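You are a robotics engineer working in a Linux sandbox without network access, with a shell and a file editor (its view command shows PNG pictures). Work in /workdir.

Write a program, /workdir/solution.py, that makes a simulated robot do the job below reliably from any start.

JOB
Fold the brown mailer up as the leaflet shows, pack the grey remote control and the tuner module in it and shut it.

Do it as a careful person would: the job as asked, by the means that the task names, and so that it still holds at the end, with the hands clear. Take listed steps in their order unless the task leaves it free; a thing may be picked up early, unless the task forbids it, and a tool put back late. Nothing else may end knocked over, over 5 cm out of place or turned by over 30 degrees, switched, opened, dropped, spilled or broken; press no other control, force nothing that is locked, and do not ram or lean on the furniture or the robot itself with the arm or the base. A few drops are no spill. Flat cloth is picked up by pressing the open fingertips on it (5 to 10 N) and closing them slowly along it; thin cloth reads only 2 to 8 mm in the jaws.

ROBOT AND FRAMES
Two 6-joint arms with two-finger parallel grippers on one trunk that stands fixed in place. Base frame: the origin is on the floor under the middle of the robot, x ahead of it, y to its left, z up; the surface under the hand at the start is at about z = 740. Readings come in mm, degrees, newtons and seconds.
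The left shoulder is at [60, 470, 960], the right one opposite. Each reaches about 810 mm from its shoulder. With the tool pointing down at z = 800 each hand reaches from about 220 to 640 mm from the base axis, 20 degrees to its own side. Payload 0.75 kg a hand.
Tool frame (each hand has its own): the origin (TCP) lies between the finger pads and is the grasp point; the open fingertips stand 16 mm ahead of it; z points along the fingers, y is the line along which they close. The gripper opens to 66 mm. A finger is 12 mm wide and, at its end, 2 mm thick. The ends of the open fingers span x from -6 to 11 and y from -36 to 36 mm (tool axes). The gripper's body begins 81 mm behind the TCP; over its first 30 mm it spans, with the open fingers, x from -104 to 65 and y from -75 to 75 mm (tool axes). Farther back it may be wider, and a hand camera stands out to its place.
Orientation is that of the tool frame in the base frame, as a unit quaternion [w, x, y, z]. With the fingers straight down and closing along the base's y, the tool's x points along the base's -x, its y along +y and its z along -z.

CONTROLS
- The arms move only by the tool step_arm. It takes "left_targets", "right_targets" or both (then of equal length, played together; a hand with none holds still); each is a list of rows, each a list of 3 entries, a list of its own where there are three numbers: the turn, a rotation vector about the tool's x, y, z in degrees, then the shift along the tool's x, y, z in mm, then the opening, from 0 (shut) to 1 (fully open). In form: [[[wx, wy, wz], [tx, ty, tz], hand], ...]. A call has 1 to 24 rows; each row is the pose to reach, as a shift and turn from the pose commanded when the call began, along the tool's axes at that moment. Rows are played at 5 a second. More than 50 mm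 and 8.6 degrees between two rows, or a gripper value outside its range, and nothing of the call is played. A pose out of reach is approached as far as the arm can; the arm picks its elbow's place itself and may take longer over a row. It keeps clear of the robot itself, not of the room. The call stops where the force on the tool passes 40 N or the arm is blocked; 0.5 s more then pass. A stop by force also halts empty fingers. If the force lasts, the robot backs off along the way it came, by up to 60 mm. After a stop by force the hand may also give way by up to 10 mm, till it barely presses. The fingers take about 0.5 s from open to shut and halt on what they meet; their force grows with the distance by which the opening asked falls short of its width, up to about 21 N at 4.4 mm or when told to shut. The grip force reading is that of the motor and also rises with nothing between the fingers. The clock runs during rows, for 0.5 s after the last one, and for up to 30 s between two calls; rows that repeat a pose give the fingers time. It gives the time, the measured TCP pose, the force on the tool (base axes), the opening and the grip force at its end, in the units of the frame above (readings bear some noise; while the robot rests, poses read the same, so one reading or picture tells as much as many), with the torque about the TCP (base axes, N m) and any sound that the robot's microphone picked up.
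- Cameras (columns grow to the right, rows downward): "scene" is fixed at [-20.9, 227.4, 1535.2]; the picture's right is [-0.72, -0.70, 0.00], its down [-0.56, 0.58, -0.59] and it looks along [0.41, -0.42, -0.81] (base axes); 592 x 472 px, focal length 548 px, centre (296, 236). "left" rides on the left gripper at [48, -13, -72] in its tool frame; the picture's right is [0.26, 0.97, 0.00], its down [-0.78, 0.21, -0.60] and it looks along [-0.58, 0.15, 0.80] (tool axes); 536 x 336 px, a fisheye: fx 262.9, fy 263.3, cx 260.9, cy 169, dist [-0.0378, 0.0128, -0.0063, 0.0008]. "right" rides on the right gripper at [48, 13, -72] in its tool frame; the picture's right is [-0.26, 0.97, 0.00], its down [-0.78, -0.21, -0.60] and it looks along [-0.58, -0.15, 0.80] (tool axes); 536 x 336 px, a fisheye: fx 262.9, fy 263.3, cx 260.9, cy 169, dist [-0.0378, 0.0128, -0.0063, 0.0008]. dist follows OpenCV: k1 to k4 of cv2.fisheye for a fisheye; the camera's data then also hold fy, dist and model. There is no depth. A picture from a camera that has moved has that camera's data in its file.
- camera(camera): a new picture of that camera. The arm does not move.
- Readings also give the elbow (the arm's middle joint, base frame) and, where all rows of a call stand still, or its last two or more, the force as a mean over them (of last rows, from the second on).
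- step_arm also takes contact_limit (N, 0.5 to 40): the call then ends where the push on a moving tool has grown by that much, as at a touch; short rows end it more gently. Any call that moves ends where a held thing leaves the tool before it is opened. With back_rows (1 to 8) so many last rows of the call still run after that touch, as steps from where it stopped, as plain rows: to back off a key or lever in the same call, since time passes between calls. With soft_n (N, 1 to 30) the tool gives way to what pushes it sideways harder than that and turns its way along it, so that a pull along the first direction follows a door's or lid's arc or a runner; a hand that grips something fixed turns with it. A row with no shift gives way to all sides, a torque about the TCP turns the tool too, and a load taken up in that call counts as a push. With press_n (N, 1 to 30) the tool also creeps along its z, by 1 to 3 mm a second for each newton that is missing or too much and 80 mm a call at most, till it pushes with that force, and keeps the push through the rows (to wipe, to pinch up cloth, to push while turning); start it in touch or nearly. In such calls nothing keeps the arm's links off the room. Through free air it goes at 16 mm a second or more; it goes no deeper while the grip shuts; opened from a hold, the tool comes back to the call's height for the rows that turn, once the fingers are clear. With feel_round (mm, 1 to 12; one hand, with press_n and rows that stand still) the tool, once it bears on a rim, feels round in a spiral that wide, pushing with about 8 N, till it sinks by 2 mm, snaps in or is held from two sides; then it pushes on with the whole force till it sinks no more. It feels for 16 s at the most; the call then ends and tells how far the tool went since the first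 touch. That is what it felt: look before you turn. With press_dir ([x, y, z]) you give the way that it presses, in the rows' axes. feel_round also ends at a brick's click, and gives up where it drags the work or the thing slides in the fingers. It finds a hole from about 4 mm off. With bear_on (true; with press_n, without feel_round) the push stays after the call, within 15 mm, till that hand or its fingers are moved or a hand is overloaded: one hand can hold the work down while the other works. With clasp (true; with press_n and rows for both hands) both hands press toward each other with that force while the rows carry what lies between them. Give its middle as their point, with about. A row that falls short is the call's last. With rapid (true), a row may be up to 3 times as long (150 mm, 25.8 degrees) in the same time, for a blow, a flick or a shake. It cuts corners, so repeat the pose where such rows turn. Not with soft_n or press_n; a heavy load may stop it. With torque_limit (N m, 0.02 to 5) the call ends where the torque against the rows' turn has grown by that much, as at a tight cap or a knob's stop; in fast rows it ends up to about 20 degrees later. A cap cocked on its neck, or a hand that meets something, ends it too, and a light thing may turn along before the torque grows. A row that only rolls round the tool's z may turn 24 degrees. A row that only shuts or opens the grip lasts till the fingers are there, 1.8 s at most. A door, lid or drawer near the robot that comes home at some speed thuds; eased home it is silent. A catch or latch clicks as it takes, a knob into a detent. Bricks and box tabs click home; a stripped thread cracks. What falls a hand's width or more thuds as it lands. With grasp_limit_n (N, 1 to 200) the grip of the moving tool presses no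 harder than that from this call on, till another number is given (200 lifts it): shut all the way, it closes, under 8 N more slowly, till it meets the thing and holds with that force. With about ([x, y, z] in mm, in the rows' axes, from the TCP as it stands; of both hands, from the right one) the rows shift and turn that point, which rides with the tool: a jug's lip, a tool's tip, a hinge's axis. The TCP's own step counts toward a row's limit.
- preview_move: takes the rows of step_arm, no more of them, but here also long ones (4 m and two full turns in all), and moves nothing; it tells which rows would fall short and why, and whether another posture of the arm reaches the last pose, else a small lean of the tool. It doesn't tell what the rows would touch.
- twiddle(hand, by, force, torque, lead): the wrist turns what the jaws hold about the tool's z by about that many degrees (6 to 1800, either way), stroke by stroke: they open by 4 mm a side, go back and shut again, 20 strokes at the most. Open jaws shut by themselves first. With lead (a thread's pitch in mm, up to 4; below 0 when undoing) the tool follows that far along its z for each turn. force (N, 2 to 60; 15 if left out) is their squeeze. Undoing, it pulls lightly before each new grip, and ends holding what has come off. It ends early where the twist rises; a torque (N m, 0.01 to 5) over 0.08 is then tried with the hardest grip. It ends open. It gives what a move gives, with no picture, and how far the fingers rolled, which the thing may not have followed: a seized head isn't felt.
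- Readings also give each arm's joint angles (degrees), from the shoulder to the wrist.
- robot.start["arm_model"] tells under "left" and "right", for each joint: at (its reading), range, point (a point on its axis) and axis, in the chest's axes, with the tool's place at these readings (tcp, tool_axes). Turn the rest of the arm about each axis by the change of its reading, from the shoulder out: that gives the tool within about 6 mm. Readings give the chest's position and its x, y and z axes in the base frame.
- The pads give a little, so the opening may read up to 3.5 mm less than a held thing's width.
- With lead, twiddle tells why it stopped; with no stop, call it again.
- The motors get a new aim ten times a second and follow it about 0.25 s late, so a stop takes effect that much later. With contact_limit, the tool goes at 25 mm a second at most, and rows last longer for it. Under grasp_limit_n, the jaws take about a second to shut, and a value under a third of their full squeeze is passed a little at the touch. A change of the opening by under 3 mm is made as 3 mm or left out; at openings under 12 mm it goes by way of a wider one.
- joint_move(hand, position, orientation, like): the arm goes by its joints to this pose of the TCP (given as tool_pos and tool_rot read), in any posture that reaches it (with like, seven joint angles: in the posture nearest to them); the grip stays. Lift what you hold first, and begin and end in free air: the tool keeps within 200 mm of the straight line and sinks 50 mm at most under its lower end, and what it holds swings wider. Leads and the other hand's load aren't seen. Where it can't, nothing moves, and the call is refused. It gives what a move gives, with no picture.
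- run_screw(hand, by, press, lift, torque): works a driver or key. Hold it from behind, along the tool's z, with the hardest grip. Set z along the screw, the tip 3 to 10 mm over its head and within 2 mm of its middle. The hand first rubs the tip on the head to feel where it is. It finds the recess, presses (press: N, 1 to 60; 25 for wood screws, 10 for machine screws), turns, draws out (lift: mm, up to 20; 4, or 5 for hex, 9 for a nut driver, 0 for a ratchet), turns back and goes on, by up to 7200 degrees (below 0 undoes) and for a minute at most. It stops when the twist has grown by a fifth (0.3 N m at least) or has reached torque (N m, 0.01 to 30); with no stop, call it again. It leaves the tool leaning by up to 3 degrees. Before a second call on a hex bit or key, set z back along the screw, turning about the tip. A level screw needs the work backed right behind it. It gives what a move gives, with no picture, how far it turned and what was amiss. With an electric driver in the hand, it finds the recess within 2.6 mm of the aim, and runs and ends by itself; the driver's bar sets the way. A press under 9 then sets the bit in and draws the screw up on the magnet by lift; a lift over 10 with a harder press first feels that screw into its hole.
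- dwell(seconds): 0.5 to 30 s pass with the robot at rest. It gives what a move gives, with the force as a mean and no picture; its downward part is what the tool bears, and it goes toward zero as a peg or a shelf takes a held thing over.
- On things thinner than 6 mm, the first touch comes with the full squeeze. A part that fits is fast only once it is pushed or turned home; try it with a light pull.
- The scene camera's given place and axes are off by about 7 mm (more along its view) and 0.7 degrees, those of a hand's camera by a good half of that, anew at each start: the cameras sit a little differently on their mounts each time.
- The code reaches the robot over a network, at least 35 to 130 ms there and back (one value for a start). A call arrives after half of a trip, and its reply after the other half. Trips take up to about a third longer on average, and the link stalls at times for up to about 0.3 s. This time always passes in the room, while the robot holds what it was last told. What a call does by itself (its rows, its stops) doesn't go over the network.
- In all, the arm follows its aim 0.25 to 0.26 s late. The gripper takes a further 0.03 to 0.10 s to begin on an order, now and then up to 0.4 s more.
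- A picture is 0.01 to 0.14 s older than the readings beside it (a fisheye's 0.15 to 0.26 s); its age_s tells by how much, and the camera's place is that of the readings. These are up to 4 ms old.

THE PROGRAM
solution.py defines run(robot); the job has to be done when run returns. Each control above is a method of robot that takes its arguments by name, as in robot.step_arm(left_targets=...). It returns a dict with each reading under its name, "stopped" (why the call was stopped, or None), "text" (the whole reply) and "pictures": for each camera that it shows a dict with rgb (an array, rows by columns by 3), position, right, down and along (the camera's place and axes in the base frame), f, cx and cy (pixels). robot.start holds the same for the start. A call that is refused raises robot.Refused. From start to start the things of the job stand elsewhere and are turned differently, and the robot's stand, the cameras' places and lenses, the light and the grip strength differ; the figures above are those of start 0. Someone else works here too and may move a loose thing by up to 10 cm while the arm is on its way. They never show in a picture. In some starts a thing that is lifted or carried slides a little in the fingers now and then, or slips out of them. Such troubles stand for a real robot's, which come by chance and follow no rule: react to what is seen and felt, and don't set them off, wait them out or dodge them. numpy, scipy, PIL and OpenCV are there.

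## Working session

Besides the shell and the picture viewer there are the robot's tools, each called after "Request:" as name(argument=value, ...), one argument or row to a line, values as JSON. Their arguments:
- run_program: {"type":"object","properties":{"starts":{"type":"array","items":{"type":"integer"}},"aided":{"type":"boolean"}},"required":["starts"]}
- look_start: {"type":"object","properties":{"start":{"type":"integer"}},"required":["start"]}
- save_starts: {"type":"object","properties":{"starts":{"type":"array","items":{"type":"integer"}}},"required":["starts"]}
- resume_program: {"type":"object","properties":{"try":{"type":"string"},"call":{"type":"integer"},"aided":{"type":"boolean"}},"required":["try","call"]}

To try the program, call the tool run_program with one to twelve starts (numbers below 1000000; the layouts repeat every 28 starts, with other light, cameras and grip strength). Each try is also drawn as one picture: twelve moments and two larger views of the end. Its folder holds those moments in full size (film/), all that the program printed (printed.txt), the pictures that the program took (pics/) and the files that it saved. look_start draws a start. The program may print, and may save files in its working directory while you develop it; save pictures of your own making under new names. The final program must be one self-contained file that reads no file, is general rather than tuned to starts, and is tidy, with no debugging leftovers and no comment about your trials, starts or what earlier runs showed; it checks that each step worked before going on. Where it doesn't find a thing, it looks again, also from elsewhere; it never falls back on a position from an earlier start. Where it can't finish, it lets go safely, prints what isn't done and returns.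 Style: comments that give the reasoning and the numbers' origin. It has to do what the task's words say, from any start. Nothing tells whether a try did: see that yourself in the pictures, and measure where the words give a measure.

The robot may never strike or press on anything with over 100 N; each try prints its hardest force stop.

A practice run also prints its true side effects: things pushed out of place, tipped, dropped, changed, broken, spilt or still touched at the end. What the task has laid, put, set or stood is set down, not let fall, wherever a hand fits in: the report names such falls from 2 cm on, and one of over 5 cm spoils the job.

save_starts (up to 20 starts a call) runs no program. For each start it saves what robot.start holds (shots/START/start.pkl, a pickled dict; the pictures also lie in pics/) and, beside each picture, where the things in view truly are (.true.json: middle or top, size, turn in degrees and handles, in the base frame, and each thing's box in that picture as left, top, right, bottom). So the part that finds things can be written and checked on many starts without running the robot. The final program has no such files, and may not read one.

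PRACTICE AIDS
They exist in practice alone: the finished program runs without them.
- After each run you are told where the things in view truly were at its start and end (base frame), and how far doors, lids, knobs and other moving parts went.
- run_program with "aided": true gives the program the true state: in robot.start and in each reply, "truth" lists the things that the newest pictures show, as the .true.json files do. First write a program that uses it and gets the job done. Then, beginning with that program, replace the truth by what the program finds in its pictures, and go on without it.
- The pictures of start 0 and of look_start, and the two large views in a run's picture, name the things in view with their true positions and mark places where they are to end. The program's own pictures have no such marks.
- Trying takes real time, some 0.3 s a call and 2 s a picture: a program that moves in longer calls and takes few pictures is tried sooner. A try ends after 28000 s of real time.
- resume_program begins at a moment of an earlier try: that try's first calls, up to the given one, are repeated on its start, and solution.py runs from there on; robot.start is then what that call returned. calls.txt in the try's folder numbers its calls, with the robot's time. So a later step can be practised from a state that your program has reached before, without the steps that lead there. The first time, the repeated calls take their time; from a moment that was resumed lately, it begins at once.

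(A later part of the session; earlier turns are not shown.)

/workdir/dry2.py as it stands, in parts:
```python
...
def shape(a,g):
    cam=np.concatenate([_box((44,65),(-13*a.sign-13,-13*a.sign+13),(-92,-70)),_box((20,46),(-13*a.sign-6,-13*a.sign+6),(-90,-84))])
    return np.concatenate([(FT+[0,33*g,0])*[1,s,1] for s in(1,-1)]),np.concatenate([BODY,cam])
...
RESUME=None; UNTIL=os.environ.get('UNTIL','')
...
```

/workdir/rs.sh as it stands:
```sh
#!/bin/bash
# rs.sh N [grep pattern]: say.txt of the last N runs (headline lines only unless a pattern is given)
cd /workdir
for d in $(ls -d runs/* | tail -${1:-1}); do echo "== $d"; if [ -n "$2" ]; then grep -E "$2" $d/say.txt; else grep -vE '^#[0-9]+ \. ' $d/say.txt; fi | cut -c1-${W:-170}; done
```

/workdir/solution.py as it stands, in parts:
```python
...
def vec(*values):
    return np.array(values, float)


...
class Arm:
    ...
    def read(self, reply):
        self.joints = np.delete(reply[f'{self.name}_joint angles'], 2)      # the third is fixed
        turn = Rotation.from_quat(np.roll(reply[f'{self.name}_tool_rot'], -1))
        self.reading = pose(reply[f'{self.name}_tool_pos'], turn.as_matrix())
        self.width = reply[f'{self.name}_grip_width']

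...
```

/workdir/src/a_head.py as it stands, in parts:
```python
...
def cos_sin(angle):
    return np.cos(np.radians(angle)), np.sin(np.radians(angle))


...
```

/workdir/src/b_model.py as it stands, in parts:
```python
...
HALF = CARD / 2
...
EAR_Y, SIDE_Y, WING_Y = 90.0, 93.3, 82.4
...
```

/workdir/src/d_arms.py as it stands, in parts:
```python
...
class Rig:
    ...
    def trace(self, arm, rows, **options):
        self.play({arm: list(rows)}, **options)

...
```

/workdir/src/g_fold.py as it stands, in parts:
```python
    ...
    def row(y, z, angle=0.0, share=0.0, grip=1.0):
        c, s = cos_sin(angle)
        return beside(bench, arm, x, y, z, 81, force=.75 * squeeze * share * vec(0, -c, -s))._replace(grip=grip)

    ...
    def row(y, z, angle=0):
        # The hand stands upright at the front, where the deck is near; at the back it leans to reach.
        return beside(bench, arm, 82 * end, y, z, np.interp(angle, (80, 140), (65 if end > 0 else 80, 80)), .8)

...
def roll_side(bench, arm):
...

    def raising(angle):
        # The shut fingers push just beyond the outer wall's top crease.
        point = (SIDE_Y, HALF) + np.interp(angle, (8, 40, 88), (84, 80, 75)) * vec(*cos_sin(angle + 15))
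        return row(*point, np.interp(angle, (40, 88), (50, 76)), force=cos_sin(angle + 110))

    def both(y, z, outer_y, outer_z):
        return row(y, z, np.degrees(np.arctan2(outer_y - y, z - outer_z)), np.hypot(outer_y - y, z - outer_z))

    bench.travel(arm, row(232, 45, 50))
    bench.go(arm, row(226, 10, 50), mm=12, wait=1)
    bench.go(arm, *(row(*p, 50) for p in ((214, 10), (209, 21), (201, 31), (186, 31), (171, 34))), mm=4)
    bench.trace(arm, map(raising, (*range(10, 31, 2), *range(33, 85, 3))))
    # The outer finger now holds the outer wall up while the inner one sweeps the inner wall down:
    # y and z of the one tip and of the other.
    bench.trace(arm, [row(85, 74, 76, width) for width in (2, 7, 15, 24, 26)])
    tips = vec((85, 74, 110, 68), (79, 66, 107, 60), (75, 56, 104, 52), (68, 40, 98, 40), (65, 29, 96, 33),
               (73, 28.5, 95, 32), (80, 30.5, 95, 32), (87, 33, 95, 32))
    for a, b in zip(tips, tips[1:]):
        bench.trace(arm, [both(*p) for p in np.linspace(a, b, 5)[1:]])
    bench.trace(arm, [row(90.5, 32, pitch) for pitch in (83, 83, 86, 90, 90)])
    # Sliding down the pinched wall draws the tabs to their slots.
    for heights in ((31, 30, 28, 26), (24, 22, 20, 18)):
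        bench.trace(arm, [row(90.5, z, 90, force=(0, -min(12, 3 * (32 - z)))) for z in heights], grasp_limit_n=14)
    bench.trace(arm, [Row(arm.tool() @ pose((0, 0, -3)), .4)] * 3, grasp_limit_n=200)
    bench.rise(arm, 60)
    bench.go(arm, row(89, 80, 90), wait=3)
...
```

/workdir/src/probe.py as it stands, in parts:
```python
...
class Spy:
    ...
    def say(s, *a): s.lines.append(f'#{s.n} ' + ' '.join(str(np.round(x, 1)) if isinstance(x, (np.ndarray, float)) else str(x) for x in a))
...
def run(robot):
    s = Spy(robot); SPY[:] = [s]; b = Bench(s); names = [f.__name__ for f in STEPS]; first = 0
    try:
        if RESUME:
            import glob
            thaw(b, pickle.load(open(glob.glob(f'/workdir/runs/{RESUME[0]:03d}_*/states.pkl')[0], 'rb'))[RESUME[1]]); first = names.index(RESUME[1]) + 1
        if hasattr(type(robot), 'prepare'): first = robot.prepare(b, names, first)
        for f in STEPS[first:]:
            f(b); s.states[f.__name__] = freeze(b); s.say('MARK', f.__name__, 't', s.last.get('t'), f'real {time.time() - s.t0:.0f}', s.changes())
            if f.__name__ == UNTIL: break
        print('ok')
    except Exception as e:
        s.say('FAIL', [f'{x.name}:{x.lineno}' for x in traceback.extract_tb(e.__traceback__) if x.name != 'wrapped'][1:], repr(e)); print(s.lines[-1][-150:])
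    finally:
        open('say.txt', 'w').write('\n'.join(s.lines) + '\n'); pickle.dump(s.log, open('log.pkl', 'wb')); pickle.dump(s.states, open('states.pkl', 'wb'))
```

```bash
cd /workdir && awk -F'[# ]' '$2>=238 && $2<=250' runs/078_start8/say.txt | cut -c1-110; python3 - <<'E'
s=open('src/g_fold.py').read()
s=s.replace('''    def both(y, z, outer_y, outer_z):
        return row(y, z, np.degrees(np.arctan2(outer_y - y, z - outer_z)), np.hypot(outer_y - y, z - outer_z))
''','''    def both(y, z, outer_y, outer_z, *force):
        return row(y, z, np.degrees(np.arctan2(outer_y - y, z - outer_z)), np.hypot(outer_y - y, z - outer_z), force)
''')
s=s.replace('''    tips = vec((85, 74, 110, 68), (79, 66, 107, 60), (75, 56, 104, 52), (68, 40, 98, 40), (65, 29, 96, 33),
               (73, 28.5, 95, 32), (80, 30.5, 95, 32), (87, 33, 95, 32))
''','''    tips = vec((85, 74, 110, 68, 0, 0), (84, 73, 104, 60, -1, -1), (83, 71, 96, 58, -3, -3), (83, 66, 96, 53, -3, -6),
               (82, 61, 96, 50, -3, -7), (76, 54, 96, 46, -2, -4), (68, 40, 96, 38, 0, 0), (65, 29, 96, 33, 0, 0),
               (73, 28.5, 95, 32, 0, 0), (80, 30.5, 95, 32, 0, 0), (87, 33, 95, 32, 0, 0))
''')
open('src/g_fold.py','w').write(s)
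s=open('src/probe.py').read()
s=s.replace("glob.glob(f'/workdir/runs/{RESUME[0]:03d}_*/states.pkl')[0]","glob.glob(f'/workdir/runs/{RESUME[0]}/states.pkl')[0]")
open('src/probe.py','w').write(s)
E
cat > mk.sh <<'E'
#!/bin/bash
# mk.sh final | mk.sh [until] [run_dir mark]
cd /workdir; cat src/[a-h]_*.py > solution.py
[ "$1" = final ] && exit
cat src/probe.py >> solution.py
echo "UNTIL = '$1'" >> solution.py
if [ -n "$2" ]; then echo "RESUME = ('$2', '$3')" >> solution.py; grep "MARK $3 " runs/$2/say.txt; else echo "RESUME = None" >> solution.py; fi
[ -f src/extra.py ] && cat src/extra.py >> solution.py
python3 -m py_compile solution.py
E
./mk.sh lock_left 078_start8 lock_right; EDGE=265 UNTIL=lock_left timeout 500 python3 dry2.py lock_left 380 -10 0 | grep -v "lock_left:" | tail -22
```

```text
#238 . roll_side:15 r [-19.6 172.9  33.9] F [-4  4  4] w 0.0 rout=9 rtop=12 rinn=50
#240 . roll_side:16 r [-18.5  88.6  75. ] F [-7 12  6] w 0.0 lbear=93 rfear=91 rout=90 rtop=15 rinn=38 rbear=9
#241 . roll_side:19 r [-18.4  96.7  74. ] F [ 5 -6  1] w 24.6 rfear=89 rtop=19 rinn=44 rbear=89
#242 . roll_side:23 r [-18.5  92.2  67.3] F [-3  6  8] w 27.9 rtop=41 rinn=50
#243 . roll_side:23 r [-18.6  88.2  56.3] F [-5  5  4] w 27.9 rtop=80 rinn=45
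#244 . roll_side:23 r [-21.3  81.3  40.4] F [-5  5  4] w 30.9 rout=88 rtop=91 rinn=50 B[395 -16   3]
#245 . roll_side:23 r [-19.9  82.   30.7] F [-5  8  4] w 31.5 lbear=91 rtop=98 rinn=53
#246 . roll_side:23 r [-19.7  84.1  30.6] F [-3  6  3] w 24.3 rout=90 rinn=60
#247 . roll_side:23 r [-19.4  87.4  31.6] F [ 3 -5  0] w 17.4 rtop=80 rinn=88
#248 . roll_side:23 r [-20.1  89.7  31.5] F [ 6 -8 -3] w 10.5 back=86 rtop=70 rinn=109
#249 . roll_side:24 r [-21.   90.7  31.7] F [-4  6  3] w 8.7 
#250 HEARD click, click
#250 . roll_side:27 r [-21.   90.1  28.6] F [-1  2 19] w 9.0 rtop=80 rinn=100
#257 MARK lock_right t 520.2 real 251 
   roll_side:24 ['lock_left'] ljoint:-1
   roll_side:24 ['lock_left'] ljoint:-1
   roll_side:24 ['lock_left'] ljoint:-1
   roll_side:24 ['lock_left'] lbody tuck:-5
   roll_side:24 ['lock_left'] lbody lid:-2 lbody tuck:-5 lbody lwin:-0 hands:-2
   roll_side:24 ['lock_left'] lbody lid:-3 lbody tuck:-5 lbody lwin:-0 hands:-3
   roll_side:24 ['lock_left'] lbody lid:-3 lbody tuck:-5 lbody lwin:-0 hands:-1
   roll_side:24 ['lock_left'] lbody lid:-2 lbody tuck:-5 lbody lwin:-0
   roll_side:25 ['lock_left'] lbody lid:-2 lbody tuck:-5 lbody lwin:-0
   roll_side:28 ['lock_left'] lbody lid:-3 lbody tuck:-5 lbody lwin:-2
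   roll_side:28 ['lock_left'] lbody lid:-4 lbody tuck:-5 lbody lwin:-4
   roll_side:29 ['lock_left'] lbody lid:-0
   roll_side:31 ['lock_left'] lbody tuck:-0
   roll_side:32 ['lock_left'] lbody tuck:-3
   roll_side:33 ['lock_left'] lbody tuck:-4
   roll_side:34 ['lock_left'] lbody tuck:-2
ok
48 calls 100.39999999999999 s
```

Request:
resume_program(
  try="078_start8",
  call=257,
  aided=true,
)

```text
start 8: the program ran to its end; ended at 582 s after 30 calls; force stops 1, the hardest at 40 N; side effects: mailer is still touched; mailer right side is still touched; mailer right inner is still touched; mailer left side is still touched; mailer left inner is still touched; mailer right roll is still touched; picture: runs/079_start8/film.png
truly, at the start (base frame, mm): brown mailer middle [372.0, -133.0, 741.0], turned -59.0 degrees; grey remote control middle [409.0, -410.0, 749.0], turned 88.0 degrees; brown mailer inside top [375.0, -131.0, 743.0], turned -59.0 degrees; tuner module middle [347.0, 184.0, 748.0], turned -135.0 degrees; brown mailer left wall top middle [290.0, 2.0, 741.0], turned to 0.0 degrees (shut 90.0, open 0.0); brown mailer left inner wall middle [273.0, 31.0, 741.0], turned to 0.0 degrees (shut 90.0, open 0.0); brown mailer left outer wall middle [308.0, -27.0, 741.0], turned to -0.0 degrees (shut 90.0, open 0.0); brown mailer left back ear middle [386.0, 10.0, 741.0], turned to 0.0 degrees (shut 90.0, open 0.0); brown mailer left front ear middle [239.0, -79.0, 741.0], turned to -0.0 degrees (shut 90.0, open 0.0); brown mailer right front ear middle [358.0, -275.0, 741.0], turned to -0.0 degrees (shut 90.0, open 0.0); brown mailer right wall top middle [454.0, -268.0, 741.0], turned to 0.0 degrees (shut 90.0, open 0.0);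 brown mailer right outer wall middle [436.0, -239.0, 741.0], turned to -0.0 degrees (shut 90.0, open 0.0); brown mailer right inner wall middle [471.0, -296.0, 741.0], turned to 0.0 degrees (shut 90.0, open 0.0); brown mailer left lid wing middle [466.0, 46.0, 741.0], turned to 0.0 degrees (shut 90.0, open 0.0); brown mailer back wall middle [447.0, -88.0, 741.0], turned to -0.0 degrees (shut 90.0, open 0.0); brown mailer front wall middle [298.0, -178.0, 741.0], turned to 0.0 degrees (shut 90.0, open 0.0)
truly, at the end (base frame, mm): brown mailer middle [385.0, -66.0, 742.0], turned -93.0 degrees; grey remote control middle [409.0, -410.0, 749.0], turned 88.0 degrees; brown mailer inside top [389.0, -66.0, 743.0], turned -93.0 degrees; tuner module middle [541.0, 207.0, 748.0], turned -180.0 degrees; brown mailer right outer wall middle [380.0, -159.0, 772.0], turned to 89.6 degrees (shut 90.0, open 0.0); brown mailer right inner wall middle [380.0, -153.0, 773.0], turned to 90.8 degrees (shut 90.0, open 0.0); brown mailer left wall top middle [390.0, 24.0, 805.0], turned to 41.9 degrees (shut 90.0, open 0.0); brown mailer right back ear middle [414.0, -158.0, 772.0], turned to 89.5 degrees (shut 90.0, open 0.0); brown mailer left inner wall middle [388.0, -8.0, 803.0], turned to 55.2 degrees (shut 90.0, open 0.0); brown mailer right wall top middle [380.0, -156.0, 803.0], turned to 89.7 degrees (shut 90.0, open 0.0); brown mailer left front ear middle [355.0, 17.0, 771.0], turned to 110.0 degrees (shut 90.0, open 0.0); brown mailer left outer wall middle [390.0, 27.0, 772.0], turned to 91.0 degrees (shut 90.0, open 0.0); brown mailer left back ear middle [424.0, 17.0, 772.0], turned to 102.1 degrees (shut 90.0, open 0.0); brown mailer left lid wing middle [456.0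, 35.0, 858.0], turned to 0.0 degrees (shut 90.0, open 0.0); brown mailer front wall middle [327.0, -63.0, 772.0], turned to 88.0 degrees (shut 90.0, open 0.0); brown mailer back wall middle [444.0, -69.0, 772.0], turned to 85.7 degrees (shut 90.0, open 0.0)
truly, parts that move: brown mailer left wall top turns from 90 (shut) to 0 (open) degrees: 0 at the start, 0 to 41.9 on the way, 41.9 at the end; brown mailer left inner wall turns from 90 (shut) to 0 (open) degrees: 0 at the start, 0 to 55.2 on the way, 55.2 at the end; brown mailer left outer wall turns from 90 (shut) to 0 (open) degrees: -0 at the start, -0 to 91.1 on the way, 91 at the end; brown mailer left back ear turns from 90 (shut) to 0 (open) degrees: 0 at the start, 0 to 165.3 on the way, 102.1 at the end; brown mailer left front ear turns from 90 (shut) to 0 (open) degrees: -0 at the start, -0 to 163.8 on the way, 110 at the end; brown mailer right front ear turns from 90 (shut) to 0 (open) degrees: -0 at the start, -0 to 163.5 on the way, 89.5 at the end; brown mailer right wall top turns from 90 (shut) to 0 (open) degrees: 0 at the start, 0 to 98.4 on the way, 89.7 at the end; brown mailer right outer wall turns from 90 (shut) to 0 (open) degrees: -0 at the start, -0 to 90.5 on the way, 89.6 at the end
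row 4 (left hand): the force on the tool passed its limit at 40 N (the readings are from after the stop); the commanded pose is now the measured one')
```

```bash
cd /workdir && grep roll_side runs/079_start8/say.txt | cut -c1-130; grep SURVEY runs/079_start8/say.txt; ls runs/079_start8/film
```

```text
#276 . roll_side:13 l [-22.3 229.9  45.5] F [1 0 3] w 0.0 
#277 . roll_side:14 l [-24.5 223.8  10.3] F [-3  2  5] w 0.0 
#278 . roll_side:15 l [-21.9 172.2  34.2] F [-5  6  4] w 0.0 lout=8 ltop=11 linn=53
#280 . roll_side:16 l [-22.1  84.   77. ] F [-7 13  4] w 0.0 lfear=90 lbear=90 lout=90 ltop=19 linn=47
#281 . roll_side:19 l [-21.4  93.4  75.7] F [ 6 -7  2] w 24.6 lout=86 linn=54
#282 . roll_side:24 l [-21.6  90.3  71.1] F [ 6 -5  0] w 24.9 lout=88
#283 . roll_side:24 l [-19.6  88.2  71.7] F [-2 10 14] w 18.6 lfear=97 lbear=96 lout=91 ltop=16 linn=46
#284 . roll_side:24 l [-19.1  87.8  71.5] F [-6 14 23] w 18.3 lfear=104 lbear=102
#285 . roll_side:24 l [-19.   86.6  70.8] F [-10  19  26] w 18.0 lfear=114 lbear=105 ltop=19 linn=50
#286 . roll_side:24 l [-18.5  83.6  68.9] F [-13  20  26] w 21.3 ltop=31 linn=53
#287 . roll_side:24 l [-16.9  79.2  66.7] F [ 4 -4  5] w 28.2 lfear=110 lbear=102 ltop=42 linn=55
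#287 FAIL ['lock_left:1360', 'lock_side:1291', 'roll_side:1276', 'trace:693', 'play:1657', 'play:668', 'after_stop:687'] Trouble('
#264 SURVEY lock_left:6 r True n245 s0.96 e0.23 B [389. -18.   2.] off [-3.9 -2.2 -0.3] 
#275 SURVEY lock_left:18 l True n317 s0.80 e0.22 B [380. -68.  -4.] off [-4.2 -2.9 -0.5] front=83/88
00_0s.png
01_26s.png
02_51s.png
03_85s.png
04_112s.png
05_144s.png
06_183s.png
07_229s.png
08_288s.png
09_389s.png
10_483s.png
11_582s.png
```

```bash
cd /workdir && python3 -c "
import cv2
a=cv2.imread('runs/079_start8/film.png'); print(a.shape)
h,w=a.shape[:2]; cv2.imwrite('v/a.png',a[int(h*.55):])"
```

```text
(1000, 1280, 3)
```

View /workdir/v/a.png

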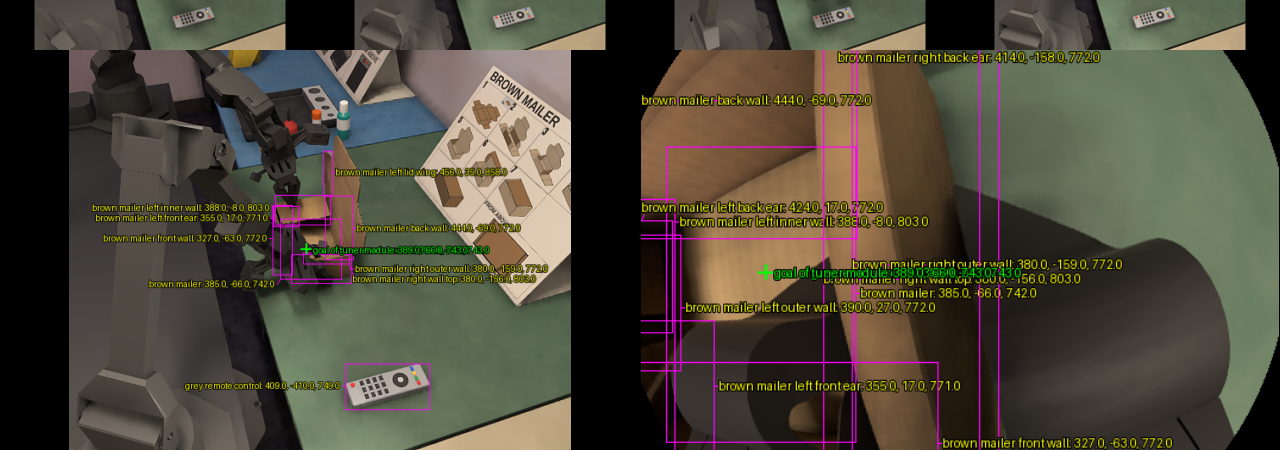

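```bash
cd /workdir && python3 - <<'E'
s=open('src/g_fold.py').read()
a=s.index("    tips = vec((85, 74"); b=s.index("    for a, b in zip(tips, tips[1:]):")
s=s[:a]+'''    tips = vec((85, 74, 110, 68, 0, 0), (85, 70, 110, 63, -1, -4), (84, 64, 108, 58, -1, -6), (81, 57, 104, 52, -1, -5),
               (70, 42, 98, 41, 0, -1), (65, 29, 96, 33, 0, 0), (73, 28.5, 95, 32, 0, 0), (80, 30.5, 95, 32, 0, 0),
               (87, 33, 95, 32, 0, 0))
'''+s[b:]
open('src/g_fold.py','w').write(s)
E
./mk.sh lock_left 078_start8 lock_right
```

```text
#257 MARK lock_right t 520.2 real 251 
```

Request:
resume_program(
  try="078_start8",
  call=257,
  aided=true,
)

```text
start 8: the program ran to its end; ended at 598 s after 41 calls; force stops 0; side effects: mailer is still touched; mailer right side is still touched; mailer right inner is still touched; mailer right roll is still touched; picture: runs/080_start8/film.png
truly, at the start (base frame, mm): brown mailer middle [372.0, -133.0, 741.0], turned -59.0 degrees; grey remote control middle [409.0, -410.0, 749.0], turned 88.0 degrees; brown mailer inside top [375.0, -131.0, 743.0], turned -59.0 degrees; tuner module middle [347.0, 184.0, 748.0], turned -135.0 degrees; brown mailer left wall top middle [290.0, 2.0, 741.0], turned to 0.0 degrees (shut 90.0, open 0.0); brown mailer left inner wall middle [273.0, 31.0, 741.0], turned to 0.0 degrees (shut 90.0, open 0.0); brown mailer left outer wall middle [308.0, -27.0, 741.0], turned to -0.0 degrees (shut 90.0, open 0.0); brown mailer left back ear middle [386.0, 10.0, 741.0], turned to 0.0 degrees (shut 90.0, open 0.0); brown mailer left front ear middle [239.0, -79.0, 741.0], turned to -0.0 degrees (shut 90.0, open 0.0); brown mailer right front ear middle [358.0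, -275.0, 741.0], turned to -0.0 degrees (shut 90.0, open 0.0); brown mailer right wall top middle [454.0, -268.0, 741.0], turned to 0.0 degrees (shut 90.0, open 0.0); brown mailer right outer wall middle [436.0, -239.0, 741.0], turned to -0.0 degrees (shut 90.0, open 0.0); brown mailer right inner wall middle [471.0, -296.0, 741.0], turned to 0.0 degrees (shut 90.0, open 0.0); brown mailer left lid wing middle [466.0, 46.0, 741.0], turned to 0.0 degrees (shut 90.0, open 0.0); brown mailer back wall middle [447.0, -88.0, 741.0], turned to -0.0 degrees (shut 90.0, open 0.0); brown mailer front wall middle [298.0, -178.0, 741.0], turned to 0.0 degrees (shut 90.0, open 0.0)
truly, at the end (base frame, mm): brown mailer middle [384.0, -65.0, 742.0], turned -92.0 degrees; grey remote control middle [409.0, -410.0, 749.0], turned 88.0 degrees; brown mailer inside top [388.0, -65.0, 743.0], turned -92.0 degrees; tuner module middle [541.0, 207.0, 748.0], turned -180.0 degrees; brown mailer right outer wall middle [380.0, -158.0, 772.0], turned to 89.6 degrees (shut 90.0, open 0.0); brown mailer right inner wall middle [380.0, -152.0, 772.0], turned to 90.5 degrees (shut 90.0, open 0.0); brown mailer right back ear middle [413.0, -156.0, 772.0], turned to 89.5 degrees (shut 90.0, open 0.0); brown mailer right wall top middle [380.0, -155.0, 803.0], turned to 90.0 degrees (shut 90.0, open 0.0); brown mailer left inner wall middle [388.0, 44.0, 806.0], turned to 76.2 degrees (shut 90.0, open 0.0); brown mailer left front ear middle [355.0, 29.0, 771.0], turned to 84.6 degrees (shut 90.0, open 0.0); brown mailer left wall top middle [389.0, 70.0, 790.0], turned to 31.1 degrees (shut 90.0, open 0.0); brown mailer left outer wall middle [388.0, 49.0, 764.0], turned to 47.3 degrees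 (shut 90.0, open 0.0); brown mailer left lid wing middle [451.0, 37.0, 858.0], turned to 0.0 degrees (shut 90.0, open 0.0); brown mailer left back ear middle [421.0, 26.0, 772.0], turned to 83.6 degrees (shut 90.0, open 0.0); brown mailer back wall middle [442.0, -67.0, 772.0], turned to 87.1 degrees (shut 90.0, open 0.0); brown mailer front wall middle [326.0, -63.0, 772.0], turned to 88.1 degrees (shut 90.0, open 0.0)
truly, parts that move: brown mailer left wall top turns from 90 (shut) to 0 (open) degrees: 0 at the start, 0 to 60.5 on the way, 31.1 at the end; brown mailer left inner wall turns from 90 (shut) to 0 (open) degrees: 0 at the start, 0 to 136.1 on the way, 76.2 at the end; brown mailer left outer wall turns from 90 (shut) to 0 (open) degrees: -0 at the start, -0 to 90.5 on the way, 47.3 at the end; brown mailer left back ear turns from 90 (shut) to 0 (open) degrees: 0 at the start, 0 to 90.8 on the way, 83.6 at the end; brown mailer left front ear turns from 90 (shut) to 0 (open) degrees: -0 at the start, -0 to 91.3 on the way, 84.6 at the end; brown mailer right front ear turns from 90 (shut) to 0 (open) degrees: -0 at the start, -0 to 89.7 on the way, 89.5 at the end; brown mailer right wall top turns from 90 (shut) to 0 (open) degrees: 0 at the start, 0 to 90.9 on the way, 90 at the end; brown mailer right outer wall turns from 90 (shut) to 0 (open) degrees: -0 at the start, -0 to 90.2 on the way, 89.6 at the end
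#298 FAIL ['lock_left:1360', 'lock_side:1293'] Trouble('the tabs of the left wall did not click home')
```

```bash
cd /workdir && W=130 ./rs.sh 1 'roll_side|SURV|HEARD|STOP|FAIL' | tail -n +6
```

```text
#278 . roll_side:15 l [-21.6 172.2  34.1] F [-5  6  3] w 0.0 lout=8 ltop=11 linn=54
#280 . roll_side:16 l [-21.6  84.   76.9] F [-6 12  5] w 0.0 lfear=90 lbear=91 lout=90 ltop=20 linn=48
#281 . roll_side:19 l [-21.   93.4  75.3] F [ 5 -8  1] w 24.6 lbear=89 lout=86 linn=56
#282 . roll_side:24 l [-21.3  96.6  67.3] F [ 7 -7  2] w 24.6 lout=81 linn=82
#283 . roll_side:24 l [-22.2  96.6  59.3] F [-3  5  7] w 24.6 linn=105
#284 . roll_side:24 l [-24.7  89.8  54.5] F [-3  6  6] w 24.9 lout=84 linn=112
#285 . roll_side:24 l [-24.5  82.9  41.3] F [-6  8  4] w 28.2 lout=89 ltop=17 linn=125
#286 . roll_side:24 l [-21.7  81.8  31.5] F [-6 12  3] w 32.1 linn=132
#287 . roll_side:24 l [-20.8  86.   31.5] F [-8 13  6] w 24.3 ltop=22 linn=136
#288 . roll_side:24 l [-20.5  87.8  31.8] F [ 5 -9  2] w 18.0 ltop=33 linn=131
#289 . roll_side:24 l [-20.3  89.6  33.3] F [ 7 -9 -1] w 12.6 ltop=41 linn=129
#290 . roll_side:25 l [-20.4  91.5  32.4] F [-5  9  4] w 8.4 ltop=56 linn=123
#291 . roll_side:28 l [-20.5  91.8  26.4] F [ 1  1 17] w 8.7 ltop=60 linn=120
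#292 . roll_side:28 l [-20.9  91.8  18.6] F [ 2 -2 18] w 9.0 
#293 . roll_side:29 l [-25.1  95.3  12.6] F [ 2 -5 -6] w 26.1 ltop=52 linn=122
#294 . roll_side:30 l [-21.4  94.9  74.5] F [ 0  1 -5] w 25.8 lfear=86 lbear=87 lout=60 ltop=31 linn=78
#295 . roll_side:31 l [-23.1  88.5  79.4] F [-4  6  1] w 0.0 lout=51 linn=76
#296 . roll_side:32 l [-22.6  87.6  69.6] F [ 2 -2  3] w 0.0 lout=49 linn=87
#297 . roll_side:33 l [-22.9  88.2  66.4] F [ 1  4 27] w 0.0 ltop=33 linn=89
#298 . roll_side:34 l [-24.4  90.7  88.1] F [ 1 -1 -5] w 0.0 lbear=84 lout=47 ltop=31 linn=76
#298 FAIL ['lock_left:1360', 'lock_side:1293'] Trouble('the tabs of the left wall did not click home')
```

```bash
cd /workdir && python3 - <<'E'
s=open('src/g_fold.py').read()
a=s.index("    def raising(angle):"); b=s.index("    def both(")
s=s[:a]+'''    def raising(angle):
        point = (SIDE_Y, HALF) + np.interp(angle, (25, 55, 80), (84, 78, 70)) * vec(*cos_sin(angle))
        return row(*point, np.interp(angle, (55, 92), (50, 76)), force=np.interp(angle, (25, 90), (1, 3)) * vec(*cos_sin(angle + 95)))

'''+s[b:]
a=s.index("    bench.trace(arm, map(raising,"); b=s.index("    for a, b in zip(tips, tips[1:]):")
s=s[:a]+'''    bench.trace(arm, map(raising, (*range(25, 46, 2), *range(48, 91, 3))))
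    knee = vec((93, 71.5, -3, 0), (90.5, 71.5, -5, -2), (88.5, 71, -9, -6), (86, 69, -9, -9), (84, 66, -7, -11), (83, 62, -5, -11), (83, 70, -2, 0))
    for a, b in zip(knee, knee[1:]):
        bench.trace(arm, [row(y, z, 76, force=force) for y, z, *force in np.linspace(a, b, 4)[1:]])
    bench.trace(arm, [row(83, 71, 76, width) for width in (2, 7, 15, 24, 26)])
    tips = vec((83, 71, 108, 65, 0, 0), (80, 65, 106, 58, 0, 0), (76, 56, 103, 51, 0, 0),
               (68, 40, 98, 40, 0, 0), (65, 29, 96, 33, 0, 0), (73, 28.5, 95, 32, 0, 0), (80, 30.5, 95, 32, 0, 0),
               (87, 33, 95, 32, 0, 0))
'''+s[b:]
open('src/g_fold.py','w').write(s)
E
./mk.sh lock_left 078_start8 lock_right
```

```text
#257 MARK lock_right t 520.2 real 251 
```

Request:
resume_program(
  try="078_start8",
  call=257,
  aided=true,
)

```text
start 8: the program ran to its end; ended at 585 s after 34 calls; force stops 1, the hardest at 40 N; side effects: mailer is still touched; mailer right side is still touched; mailer right inner is still touched; mailer left inner is still touched; mailer right roll is still touched; picture: runs/081_start8/film.png
truly, at the start (base frame, mm): brown mailer middle [372.0, -133.0, 741.0], turned -59.0 degrees; grey remote control middle [409.0, -410.0, 749.0], turned 88.0 degrees; brown mailer inside top [375.0, -131.0, 743.0], turned -59.0 degrees; tuner module middle [347.0, 184.0, 748.0], turned -135.0 degrees; brown mailer left wall top middle [290.0, 2.0, 741.0], turned to 0.0 degrees (shut 90.0, open 0.0); brown mailer left inner wall middle [273.0, 31.0, 741.0], turned to 0.0 degrees (shut 90.0, open 0.0); brown mailer left outer wall middle [308.0, -27.0, 741.0], turned to -0.0 degrees (shut 90.0, open 0.0); brown mailer left back ear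 middle [386.0, 10.0, 741.0], turned to 0.0 degrees (shut 90.0, open 0.0); brown mailer left front ear middle [239.0, -79.0, 741.0], turned to -0.0 degrees (shut 90.0, open 0.0); brown mailer right front ear middle [358.0, -275.0, 741.0], turned to -0.0 degrees (shut 90.0, open 0.0); brown mailer right wall top middle [454.0, -268.0, 741.0], turned to 0.0 degrees (shut 90.0, open 0.0); brown mailer right outer wall middle [436.0, -239.0, 741.0], turned to -0.0 degrees (shut 90.0, open 0.0); brown mailer right inner wall middle [471.0, -296.0, 741.0], turned to 0.0 degrees (shut 90.0, open 0.0); brown mailer left lid wing middle [466.0, 46.0, 741.0], turned to 0.0 degrees (shut 90.0, open 0.0); brown mailer back wall middle [447.0, -88.0, 741.0], turned to -0.0 degrees (shut 90.0, open 0.0); brown mailer front wall middle [298.0, -178.0, 741.0], turned to 0.0 degrees (shut 90.0, open 0.0)
truly, at the end (base frame, mm): brown mailer middle [384.0, -65.0, 742.0], turned -93.0 degrees; grey remote control middle [409.0, -410.0, 749.0], turned 88.0 degrees; brown mailer inside top [388.0, -65.0, 743.0], turned -93.0 degrees; tuner module middle [541.0, 207.0, 748.0], turned -180.0 degrees; brown mailer right outer wall middle [379.0, -158.0, 772.0], turned to 89.6 degrees (shut 90.0, open 0.0); brown mailer right inner wall middle [379.0, -152.0, 773.0], turned to 90.6 degrees (shut 90.0, open 0.0); brown mailer right back ear middle [412.0, -157.0, 772.0], turned to 89.5 degrees (shut 90.0, open 0.0); brown mailer left inner wall middle [389.0, 39.0, 799.0], turned to 92.8 degrees (shut 90.0, open 0.0); brown mailer right wall top middle [379.0, -155.0, 803.0], turned to 89.9 degrees (shut 90.0, open 0.0); brown mailer left front ear middle [352.0, 12.0, 771.0], turned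 to 124.5 degrees (shut 90.0, open 0.0); brown mailer left wall top middle [391.0, 68.0, 792.0], turned to 28.8 degrees (shut 90.0, open 0.0); brown mailer left outer wall middle [390.0, 48.0, 765.0], turned to 50.1 degrees (shut 90.0, open 0.0); brown mailer left back ear middle [424.0, 11.0, 772.0], turned to 119.4 degrees (shut 90.0, open 0.0); brown mailer front wall middle [327.0, -62.0, 772.0], turned to 89.5 degrees (shut 90.0, open 0.0); brown mailer left lid wing middle [451.0, 36.0, 858.0], turned to 0.0 degrees (shut 90.0, open 0.0); brown mailer back wall middle [442.0, -68.0, 772.0], turned to 87.2 degrees (shut 90.0, open 0.0)
truly, parts that move: brown mailer left wall top turns from 90 (shut) to 0 (open) degrees: 0 at the start, 0 to 31.7 on the way, 28.8 at the end; brown mailer left inner wall turns from 90 (shut) to 0 (open) degrees: 0 at the start, 0 to 93.1 on the way, 92.8 at the end; brown mailer left outer wall turns from 90 (shut) to 0 (open) degrees: -0 at the start, -0 to 90.6 on the way, 50.1 at the end; brown mailer left back ear turns from 90 (shut) to 0 (open) degrees: 0 at the start, 0 to 134.9 on the way, 119.4 at the end; brown mailer left front ear turns from 90 (shut) to 0 (open) degrees: -0 at the start, -0 to 142.4 on the way, 124.5 at the end; brown mailer right front ear turns from 90 (shut) to 0 (open) degrees: -0 at the start, -0 to 89.6 on the way, 89.6 at the end; brown mailer right wall top turns from 90 (shut) to 0 (open) degrees: 0 at the start, 0 to 91 on the way, 89.9 at the end; brown mailer right outer wall turns from 90 (shut) to 0 (open) degrees: -0 at the start, -0 to 90.1 on the way, 89.6 at the end
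row 3 (left hand): the force on the tool passed its limit at 40 N (the readings are from after the stop); the commanded pose is now the measured one')
```

```bash
cd /workdir && W=130 ./rs.sh 1 'roll_side|SURV|HEARD|STOP|FAIL' | tail -n +6
```

```text
#278 . roll_side:14 l [-21.6 172.   33.5] F [-5  6  4] w 0.0 lout=8 ltop=11 linn=55
#280 . roll_side:15 l [-26.5  91.7  73. ] F [-8 17  8] w 0.0 lfear=93 lbear=94 lout=91 ltop=24 linn=34
#281 . roll_side:18 l [-26.7  81.1  75. ] F [-2 10  4] w 0.0 lfear=95 ltop=30 linn=46
#282 . roll_side:18 l [-48.3  60.6  73.3] F [-1  5  4] w 0.0 lfear=90 lbear=90 linn=57
#283 . roll_side:18 l [-55.7  57.5  66.1] F [-3  5  2] w 0.0 ltop=32 linn=67
#284 . roll_side:18 l [-55.6  57.9  64.3] F [-8 10 13] w 0.0 linn=70
#285 . roll_side:18 l [-54.2  57.4  64.5] F [-7  7 17] w 0.0 
#286 . roll_side:18 l [-39.3  68.8  68.9] F [-2 -1 -3] w 0.0 front=90 lfear=88 lbear=88 lout=77 ltop=30 linn=77
#287 . roll_side:19 l [-25.9  92.1  66.8] F [ 5 -8 -1] w 24.3 lfear=85 lbear=83 lout=44 linn=92
#288 . roll_side:24 l [-24.4  88.9  66.8] F [-4  1 16] w 27.9 lbear=91
#289 . roll_side:24 l [-24.   85.4  66.7] F [-13  15  19] w 28.8 lfear=106 lbear=107 lout=48
#290 . roll_side:24 l [-22.6  77.   64.3] F [-14  19  28] w 32.1 lfear=142 lbear=135 lout=53 B[384 -65  -3]
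#291 STOP stopped in row 3 (left hand): the force on the tool passed its limit at 40 N (the readings
#291 . roll_side:24 l [-23.1  74.9  64.2] F [ 5 -7  5] w 43.5 lfear=126 lbear=120 lout=50
#291 FAIL ['lock_left:1360', 'lock_side:1291', 'roll_side:1276', 'trace:693', 'play:1657', 'play:668', 'after_stop:687'] Trouble('
```

```bash
cd /workdir && python3 - <<'E'
s=open('src/g_fold.py').read()
a=s.index("    def raising(angle):"); b=s.index("    def both(")
s=s[:a]+'''    def raising(angle):
        point = (SIDE_Y, HALF) + np.interp(angle, (25, 55, 80), (84, 78, 72)) * vec(*cos_sin(angle))
        return row(*point, np.interp(angle, (55, 88), (50, 76)), np.interp(angle, (45, 65), (0, 22)), cos_sin(angle + 95))

'''+s[b:]
a=s.index("    bench.trace(arm, map(raising,"); b=s.index("    for a, b in zip(tips, tips[1:]):")
s=s[:a]+'''    bench.trace(arm, map(raising, (*range(25, 46, 2), *range(48, 91, 3))))
    tips = vec((93, 73.5, 114.5, 68, -1, 0), (91, 73, 112.5, 67.5, -1.5, -4), (88.5, 71.5, 110, 66, -2, -8), (86, 68, 107.5, 62.5, -2, -10),
               (84, 64, 105, 58, -2, -10), (78, 55, 100, 50, -1, -4),
               (68, 40, 98, 40, 0, 0), (65, 29, 96, 33, 0, 0), (73, 28.5, 95, 32, 0, 0), (80, 30.5, 95, 32, 0, 0),
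               (87, 33, 95, 32, 0, 0))
'''+s[b:]
open('src/g_fold.py','w').write(s)
E
./mk.sh lock_left 078_start8 lock_right
```

```text
#257 MARK lock_right t 520.2 real 251 
```

Request:
resume_program(
  try="078_start8",
  call=257,
  aided=true,
)

```text
start 8: the program ran to its end; ended at 609 s after 47 calls; force stops 0; side effects: none; picture: runs/082_start8/film.png
truly, at the start (base frame, mm): brown mailer middle [372.0, -133.0, 741.0], turned -59.0 degrees; grey remote control middle [409.0, -410.0, 749.0], turned 88.0 degrees; brown mailer inside top [375.0, -131.0, 743.0], turned -59.0 degrees; tuner module middle [347.0, 184.0, 748.0], turned -135.0 degrees; brown mailer left wall top middle [290.0, 2.0, 741.0], turned to 0.0 degrees (shut 90.0, open 0.0); brown mailer left inner wall middle [273.0, 31.0, 741.0], turned to 0.0 degrees (shut 90.0, open 0.0); brown mailer left outer wall middle [308.0, -27.0, 741.0], turned to -0.0 degrees (shut 90.0, open 0.0); brown mailer left back ear middle [386.0, 10.0, 741.0], turned to 0.0 degrees (shut 90.0, open 0.0); brown mailer left front ear middle [239.0, -79.0, 741.0], turned to -0.0 degrees (shut 90.0, open 0.0); brown mailer right front ear middle [358.0, -275.0, 741.0], turned to -0.0 degrees (shut 90.0, open 0.0); brown mailer right wall top middle [454.0, -268.0, 741.0], turned to 0.0 degrees (shut 90.0, open 0.0); brown mailer right outer wall middle [436.0, -239.0, 741.0], turned to -0.0 degrees (shut 90.0, open 0.0); brown mailer right inner wall middle [471.0, -296.0, 741.0], turned to 0.0 degrees (shut 90.0, open 0.0); brown mailer left lid wing middle [466.0, 46.0, 741.0], turned to 0.0 degrees (shut 90.0, open 0.0); brown mailer back wall middle [447.0, -88.0, 741.0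], turned to -0.0 degrees (shut 90.0, open 0.0); brown mailer front wall middle [298.0, -178.0, 741.0], turned to 0.0 degrees (shut 90.0, open 0.0)
truly, at the end (base frame, mm): brown mailer middle [381.0, -10.0, 741.0], turned -89.0 degrees; grey remote control middle [409.0, -410.0, 749.0], turned 88.0 degrees; brown mailer inside top [385.0, -10.0, 743.0], turned -89.0 degrees; tuner module middle [541.0, 207.0, 748.0], turned -180.0 degrees; brown mailer right wall top middle [382.0, -101.0, 803.0], turned to 89.5 degrees (shut 90.0, open 0.0); brown mailer right lid wing middle [442.0, -114.0, 858.0], turned to 0.1 degrees (shut 90.0, open 0.0); brown mailer right inner wall middle [382.0, -97.0, 773.0], turned to 89.9 degrees (shut 90.0, open 0.0); brown mailer right outer wall middle [383.0, -104.0, 772.0], turned to 89.5 degrees (shut 90.0, open 0.0); brown mailer right back ear middle [414.0, -100.0, 771.0], turned to 89.5 degrees (shut 90.0, open 0.0); brown mailer lid middle [440.0, -10.0, 857.0], turned to -0.9 degrees (shut 90.0, open 0.0); brown mailer front wall middle [324.0, -11.0, 772.0], turned to 89.3 degrees (shut 90.0, open 0.0); brown mailer tuck flap middle [442.0, -10.0, 939.0], turned to 0.6 degrees (shut 90.0, open 0.0); brown mailer back wall middle [438.0, -10.0, 772.0], turned to 89.3 degrees (shut 90.0, open 0.0); brown mailer left wall top middle [380.0, 80.0, 802.0], turned to 93.7 degrees (shut 90.0, open 0.0); brown mailer left inner wall middle [380.0, 76.0, 772.0], turned to 85.7 degrees (shut 90.0, open 0.0); brown mailer left front ear middle [348.0, 79.0, 771.0], turned to 89.5 degrees (shut 90.0, open 0.0)
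truly, parts that move: brown mailer left wall top turns from 90 (shut) to 0 (open) degrees: 0 at the start, 0 to 98.8 on the way, 93.7 at the end; brown mailer left inner wall turns from 90 (shut) to 0 (open) degrees: 0 at the start, 0 to 109.9 on the way, 85.7 at the end; brown mailer left outer wall turns from 90 (shut) to 0 (open) degrees: -0 at the start, -0 to 90.5 on the way, 89.6 at the end; brown mailer left back ear turns from 90 (shut) to 0 (open) degrees: 0 at the start, 0 to 90.7 on the way, 89.5 at the end; brown mailer left front ear turns from 90 (shut) to 0 (open) degrees: -0 at the start, -0 to 91.3 on the way, 89.5 at the end; brown mailer right front ear turns from 90 (shut) to 0 (open) degrees: -0 at the start, -0 to 89.8 on the way, 89.6 at the end; brown mailer right wall top turns from 90 (shut) to 0 (open) degrees: 0 at the start, 0 to 91 on the way, 89.5 at the end; brown mailer right outer wall turns from 90 (shut) to 0 (open) degrees: -0 at the start, -0 to 90.3 on the way, 89.5 at the end
ok
```

```bash
cd /workdir && W=130 ./rs.sh 1 'roll_side|SURV|HEARD|STOP|FAIL' | tail -n +6
```

```text
#278 . roll_side:14 l [-21.5 172.7  34. ] F [-4  5  2] w 0.0 lout=8 ltop=11 linn=54 B[382 -64  -1]
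#280 . roll_side:15 l [-22.5 104.6  72. ] F [-6 11  6] w 22.2 lfear=90 lbear=90 lout=90 ltop=9 linn=32
#281 . roll_side:21 l [-22.3 103.2  71.4] F [-6 11  9] w 22.2 ltop=14 linn=38
#282 . roll_side:21 l [-22.5 100.4  69.3] F [-2  7 13] w 22.8 ltop=34 linn=40
#283 . roll_side:21 l [-22.9  96.6  62.7] F [1 3 9] w 23.4 ltop=83 linn=37
#284 . roll_side:21 l [-25.6  93.7  56.6] F [ 3 -2 10] w 24.0 lout=86 linn=50
#285 . roll_side:21 l [-27.3  87.3  49.9] F [-4  6  4] w 21.3 lout=88 ltop=90
#286 . roll_side:21 l [-25.   81.6  40.8] F [-7 10  4] w 28.5 lout=90 ltop=96 linn=46
#287 . roll_side:21 l [-21.   82.2  32.1] F [-6 12  6] w 30.0 ltop=99 linn=52
#288 . roll_side:21 l [-20.9  85.3  31.8] F [-8 13  6] w 24.3 linn=60
#289 . roll_side:21 l [-20.4  86.9  32.5] F [ 5 -9  2] w 18.9 ltop=83 linn=82
#290 . roll_side:21 l [-20.1  90.6  33.1] F [  6 -10   0] w 9.9 ltop=70 linn=110
#291 HEARD click, click
#291 . roll_side:22 l [-20.7  91.1  32.6] F [-4  9  1] w 8.7 back=88 ltop=80 linn=100
#292 . roll_side:25 l [-21.3  90.9  25.6] F [ 0  2 16] w 9.3 
#293 . roll_side:25 l [-21.6  91.1  18.5] F [ 3 -4 18] w 9.3 
#294 . roll_side:26 l [-23.7  94.3  15. ] F [  6 -12  -4] w 26.1 
#295 . roll_side:27 l [-22.9  92.8  75.5] F [ 0 -1 -4] w 26.1 
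#296 . roll_side:28 l [-23.7  88.3  79.4] F [-5  9  0] w 0.0 
#297 . roll_side:29 l [-23.2  88.8  69.1] F [ 2 -1  4] w 0.0 
#298 . roll_side:30 l [-23.4  88.4  65.6] F [ 4 -3 29] w 0.0 ltop=95 linn=86
#299 . roll_side:31 l [-24.9  89.5  88. ] F [-1  0 -4] w 0.0 
```

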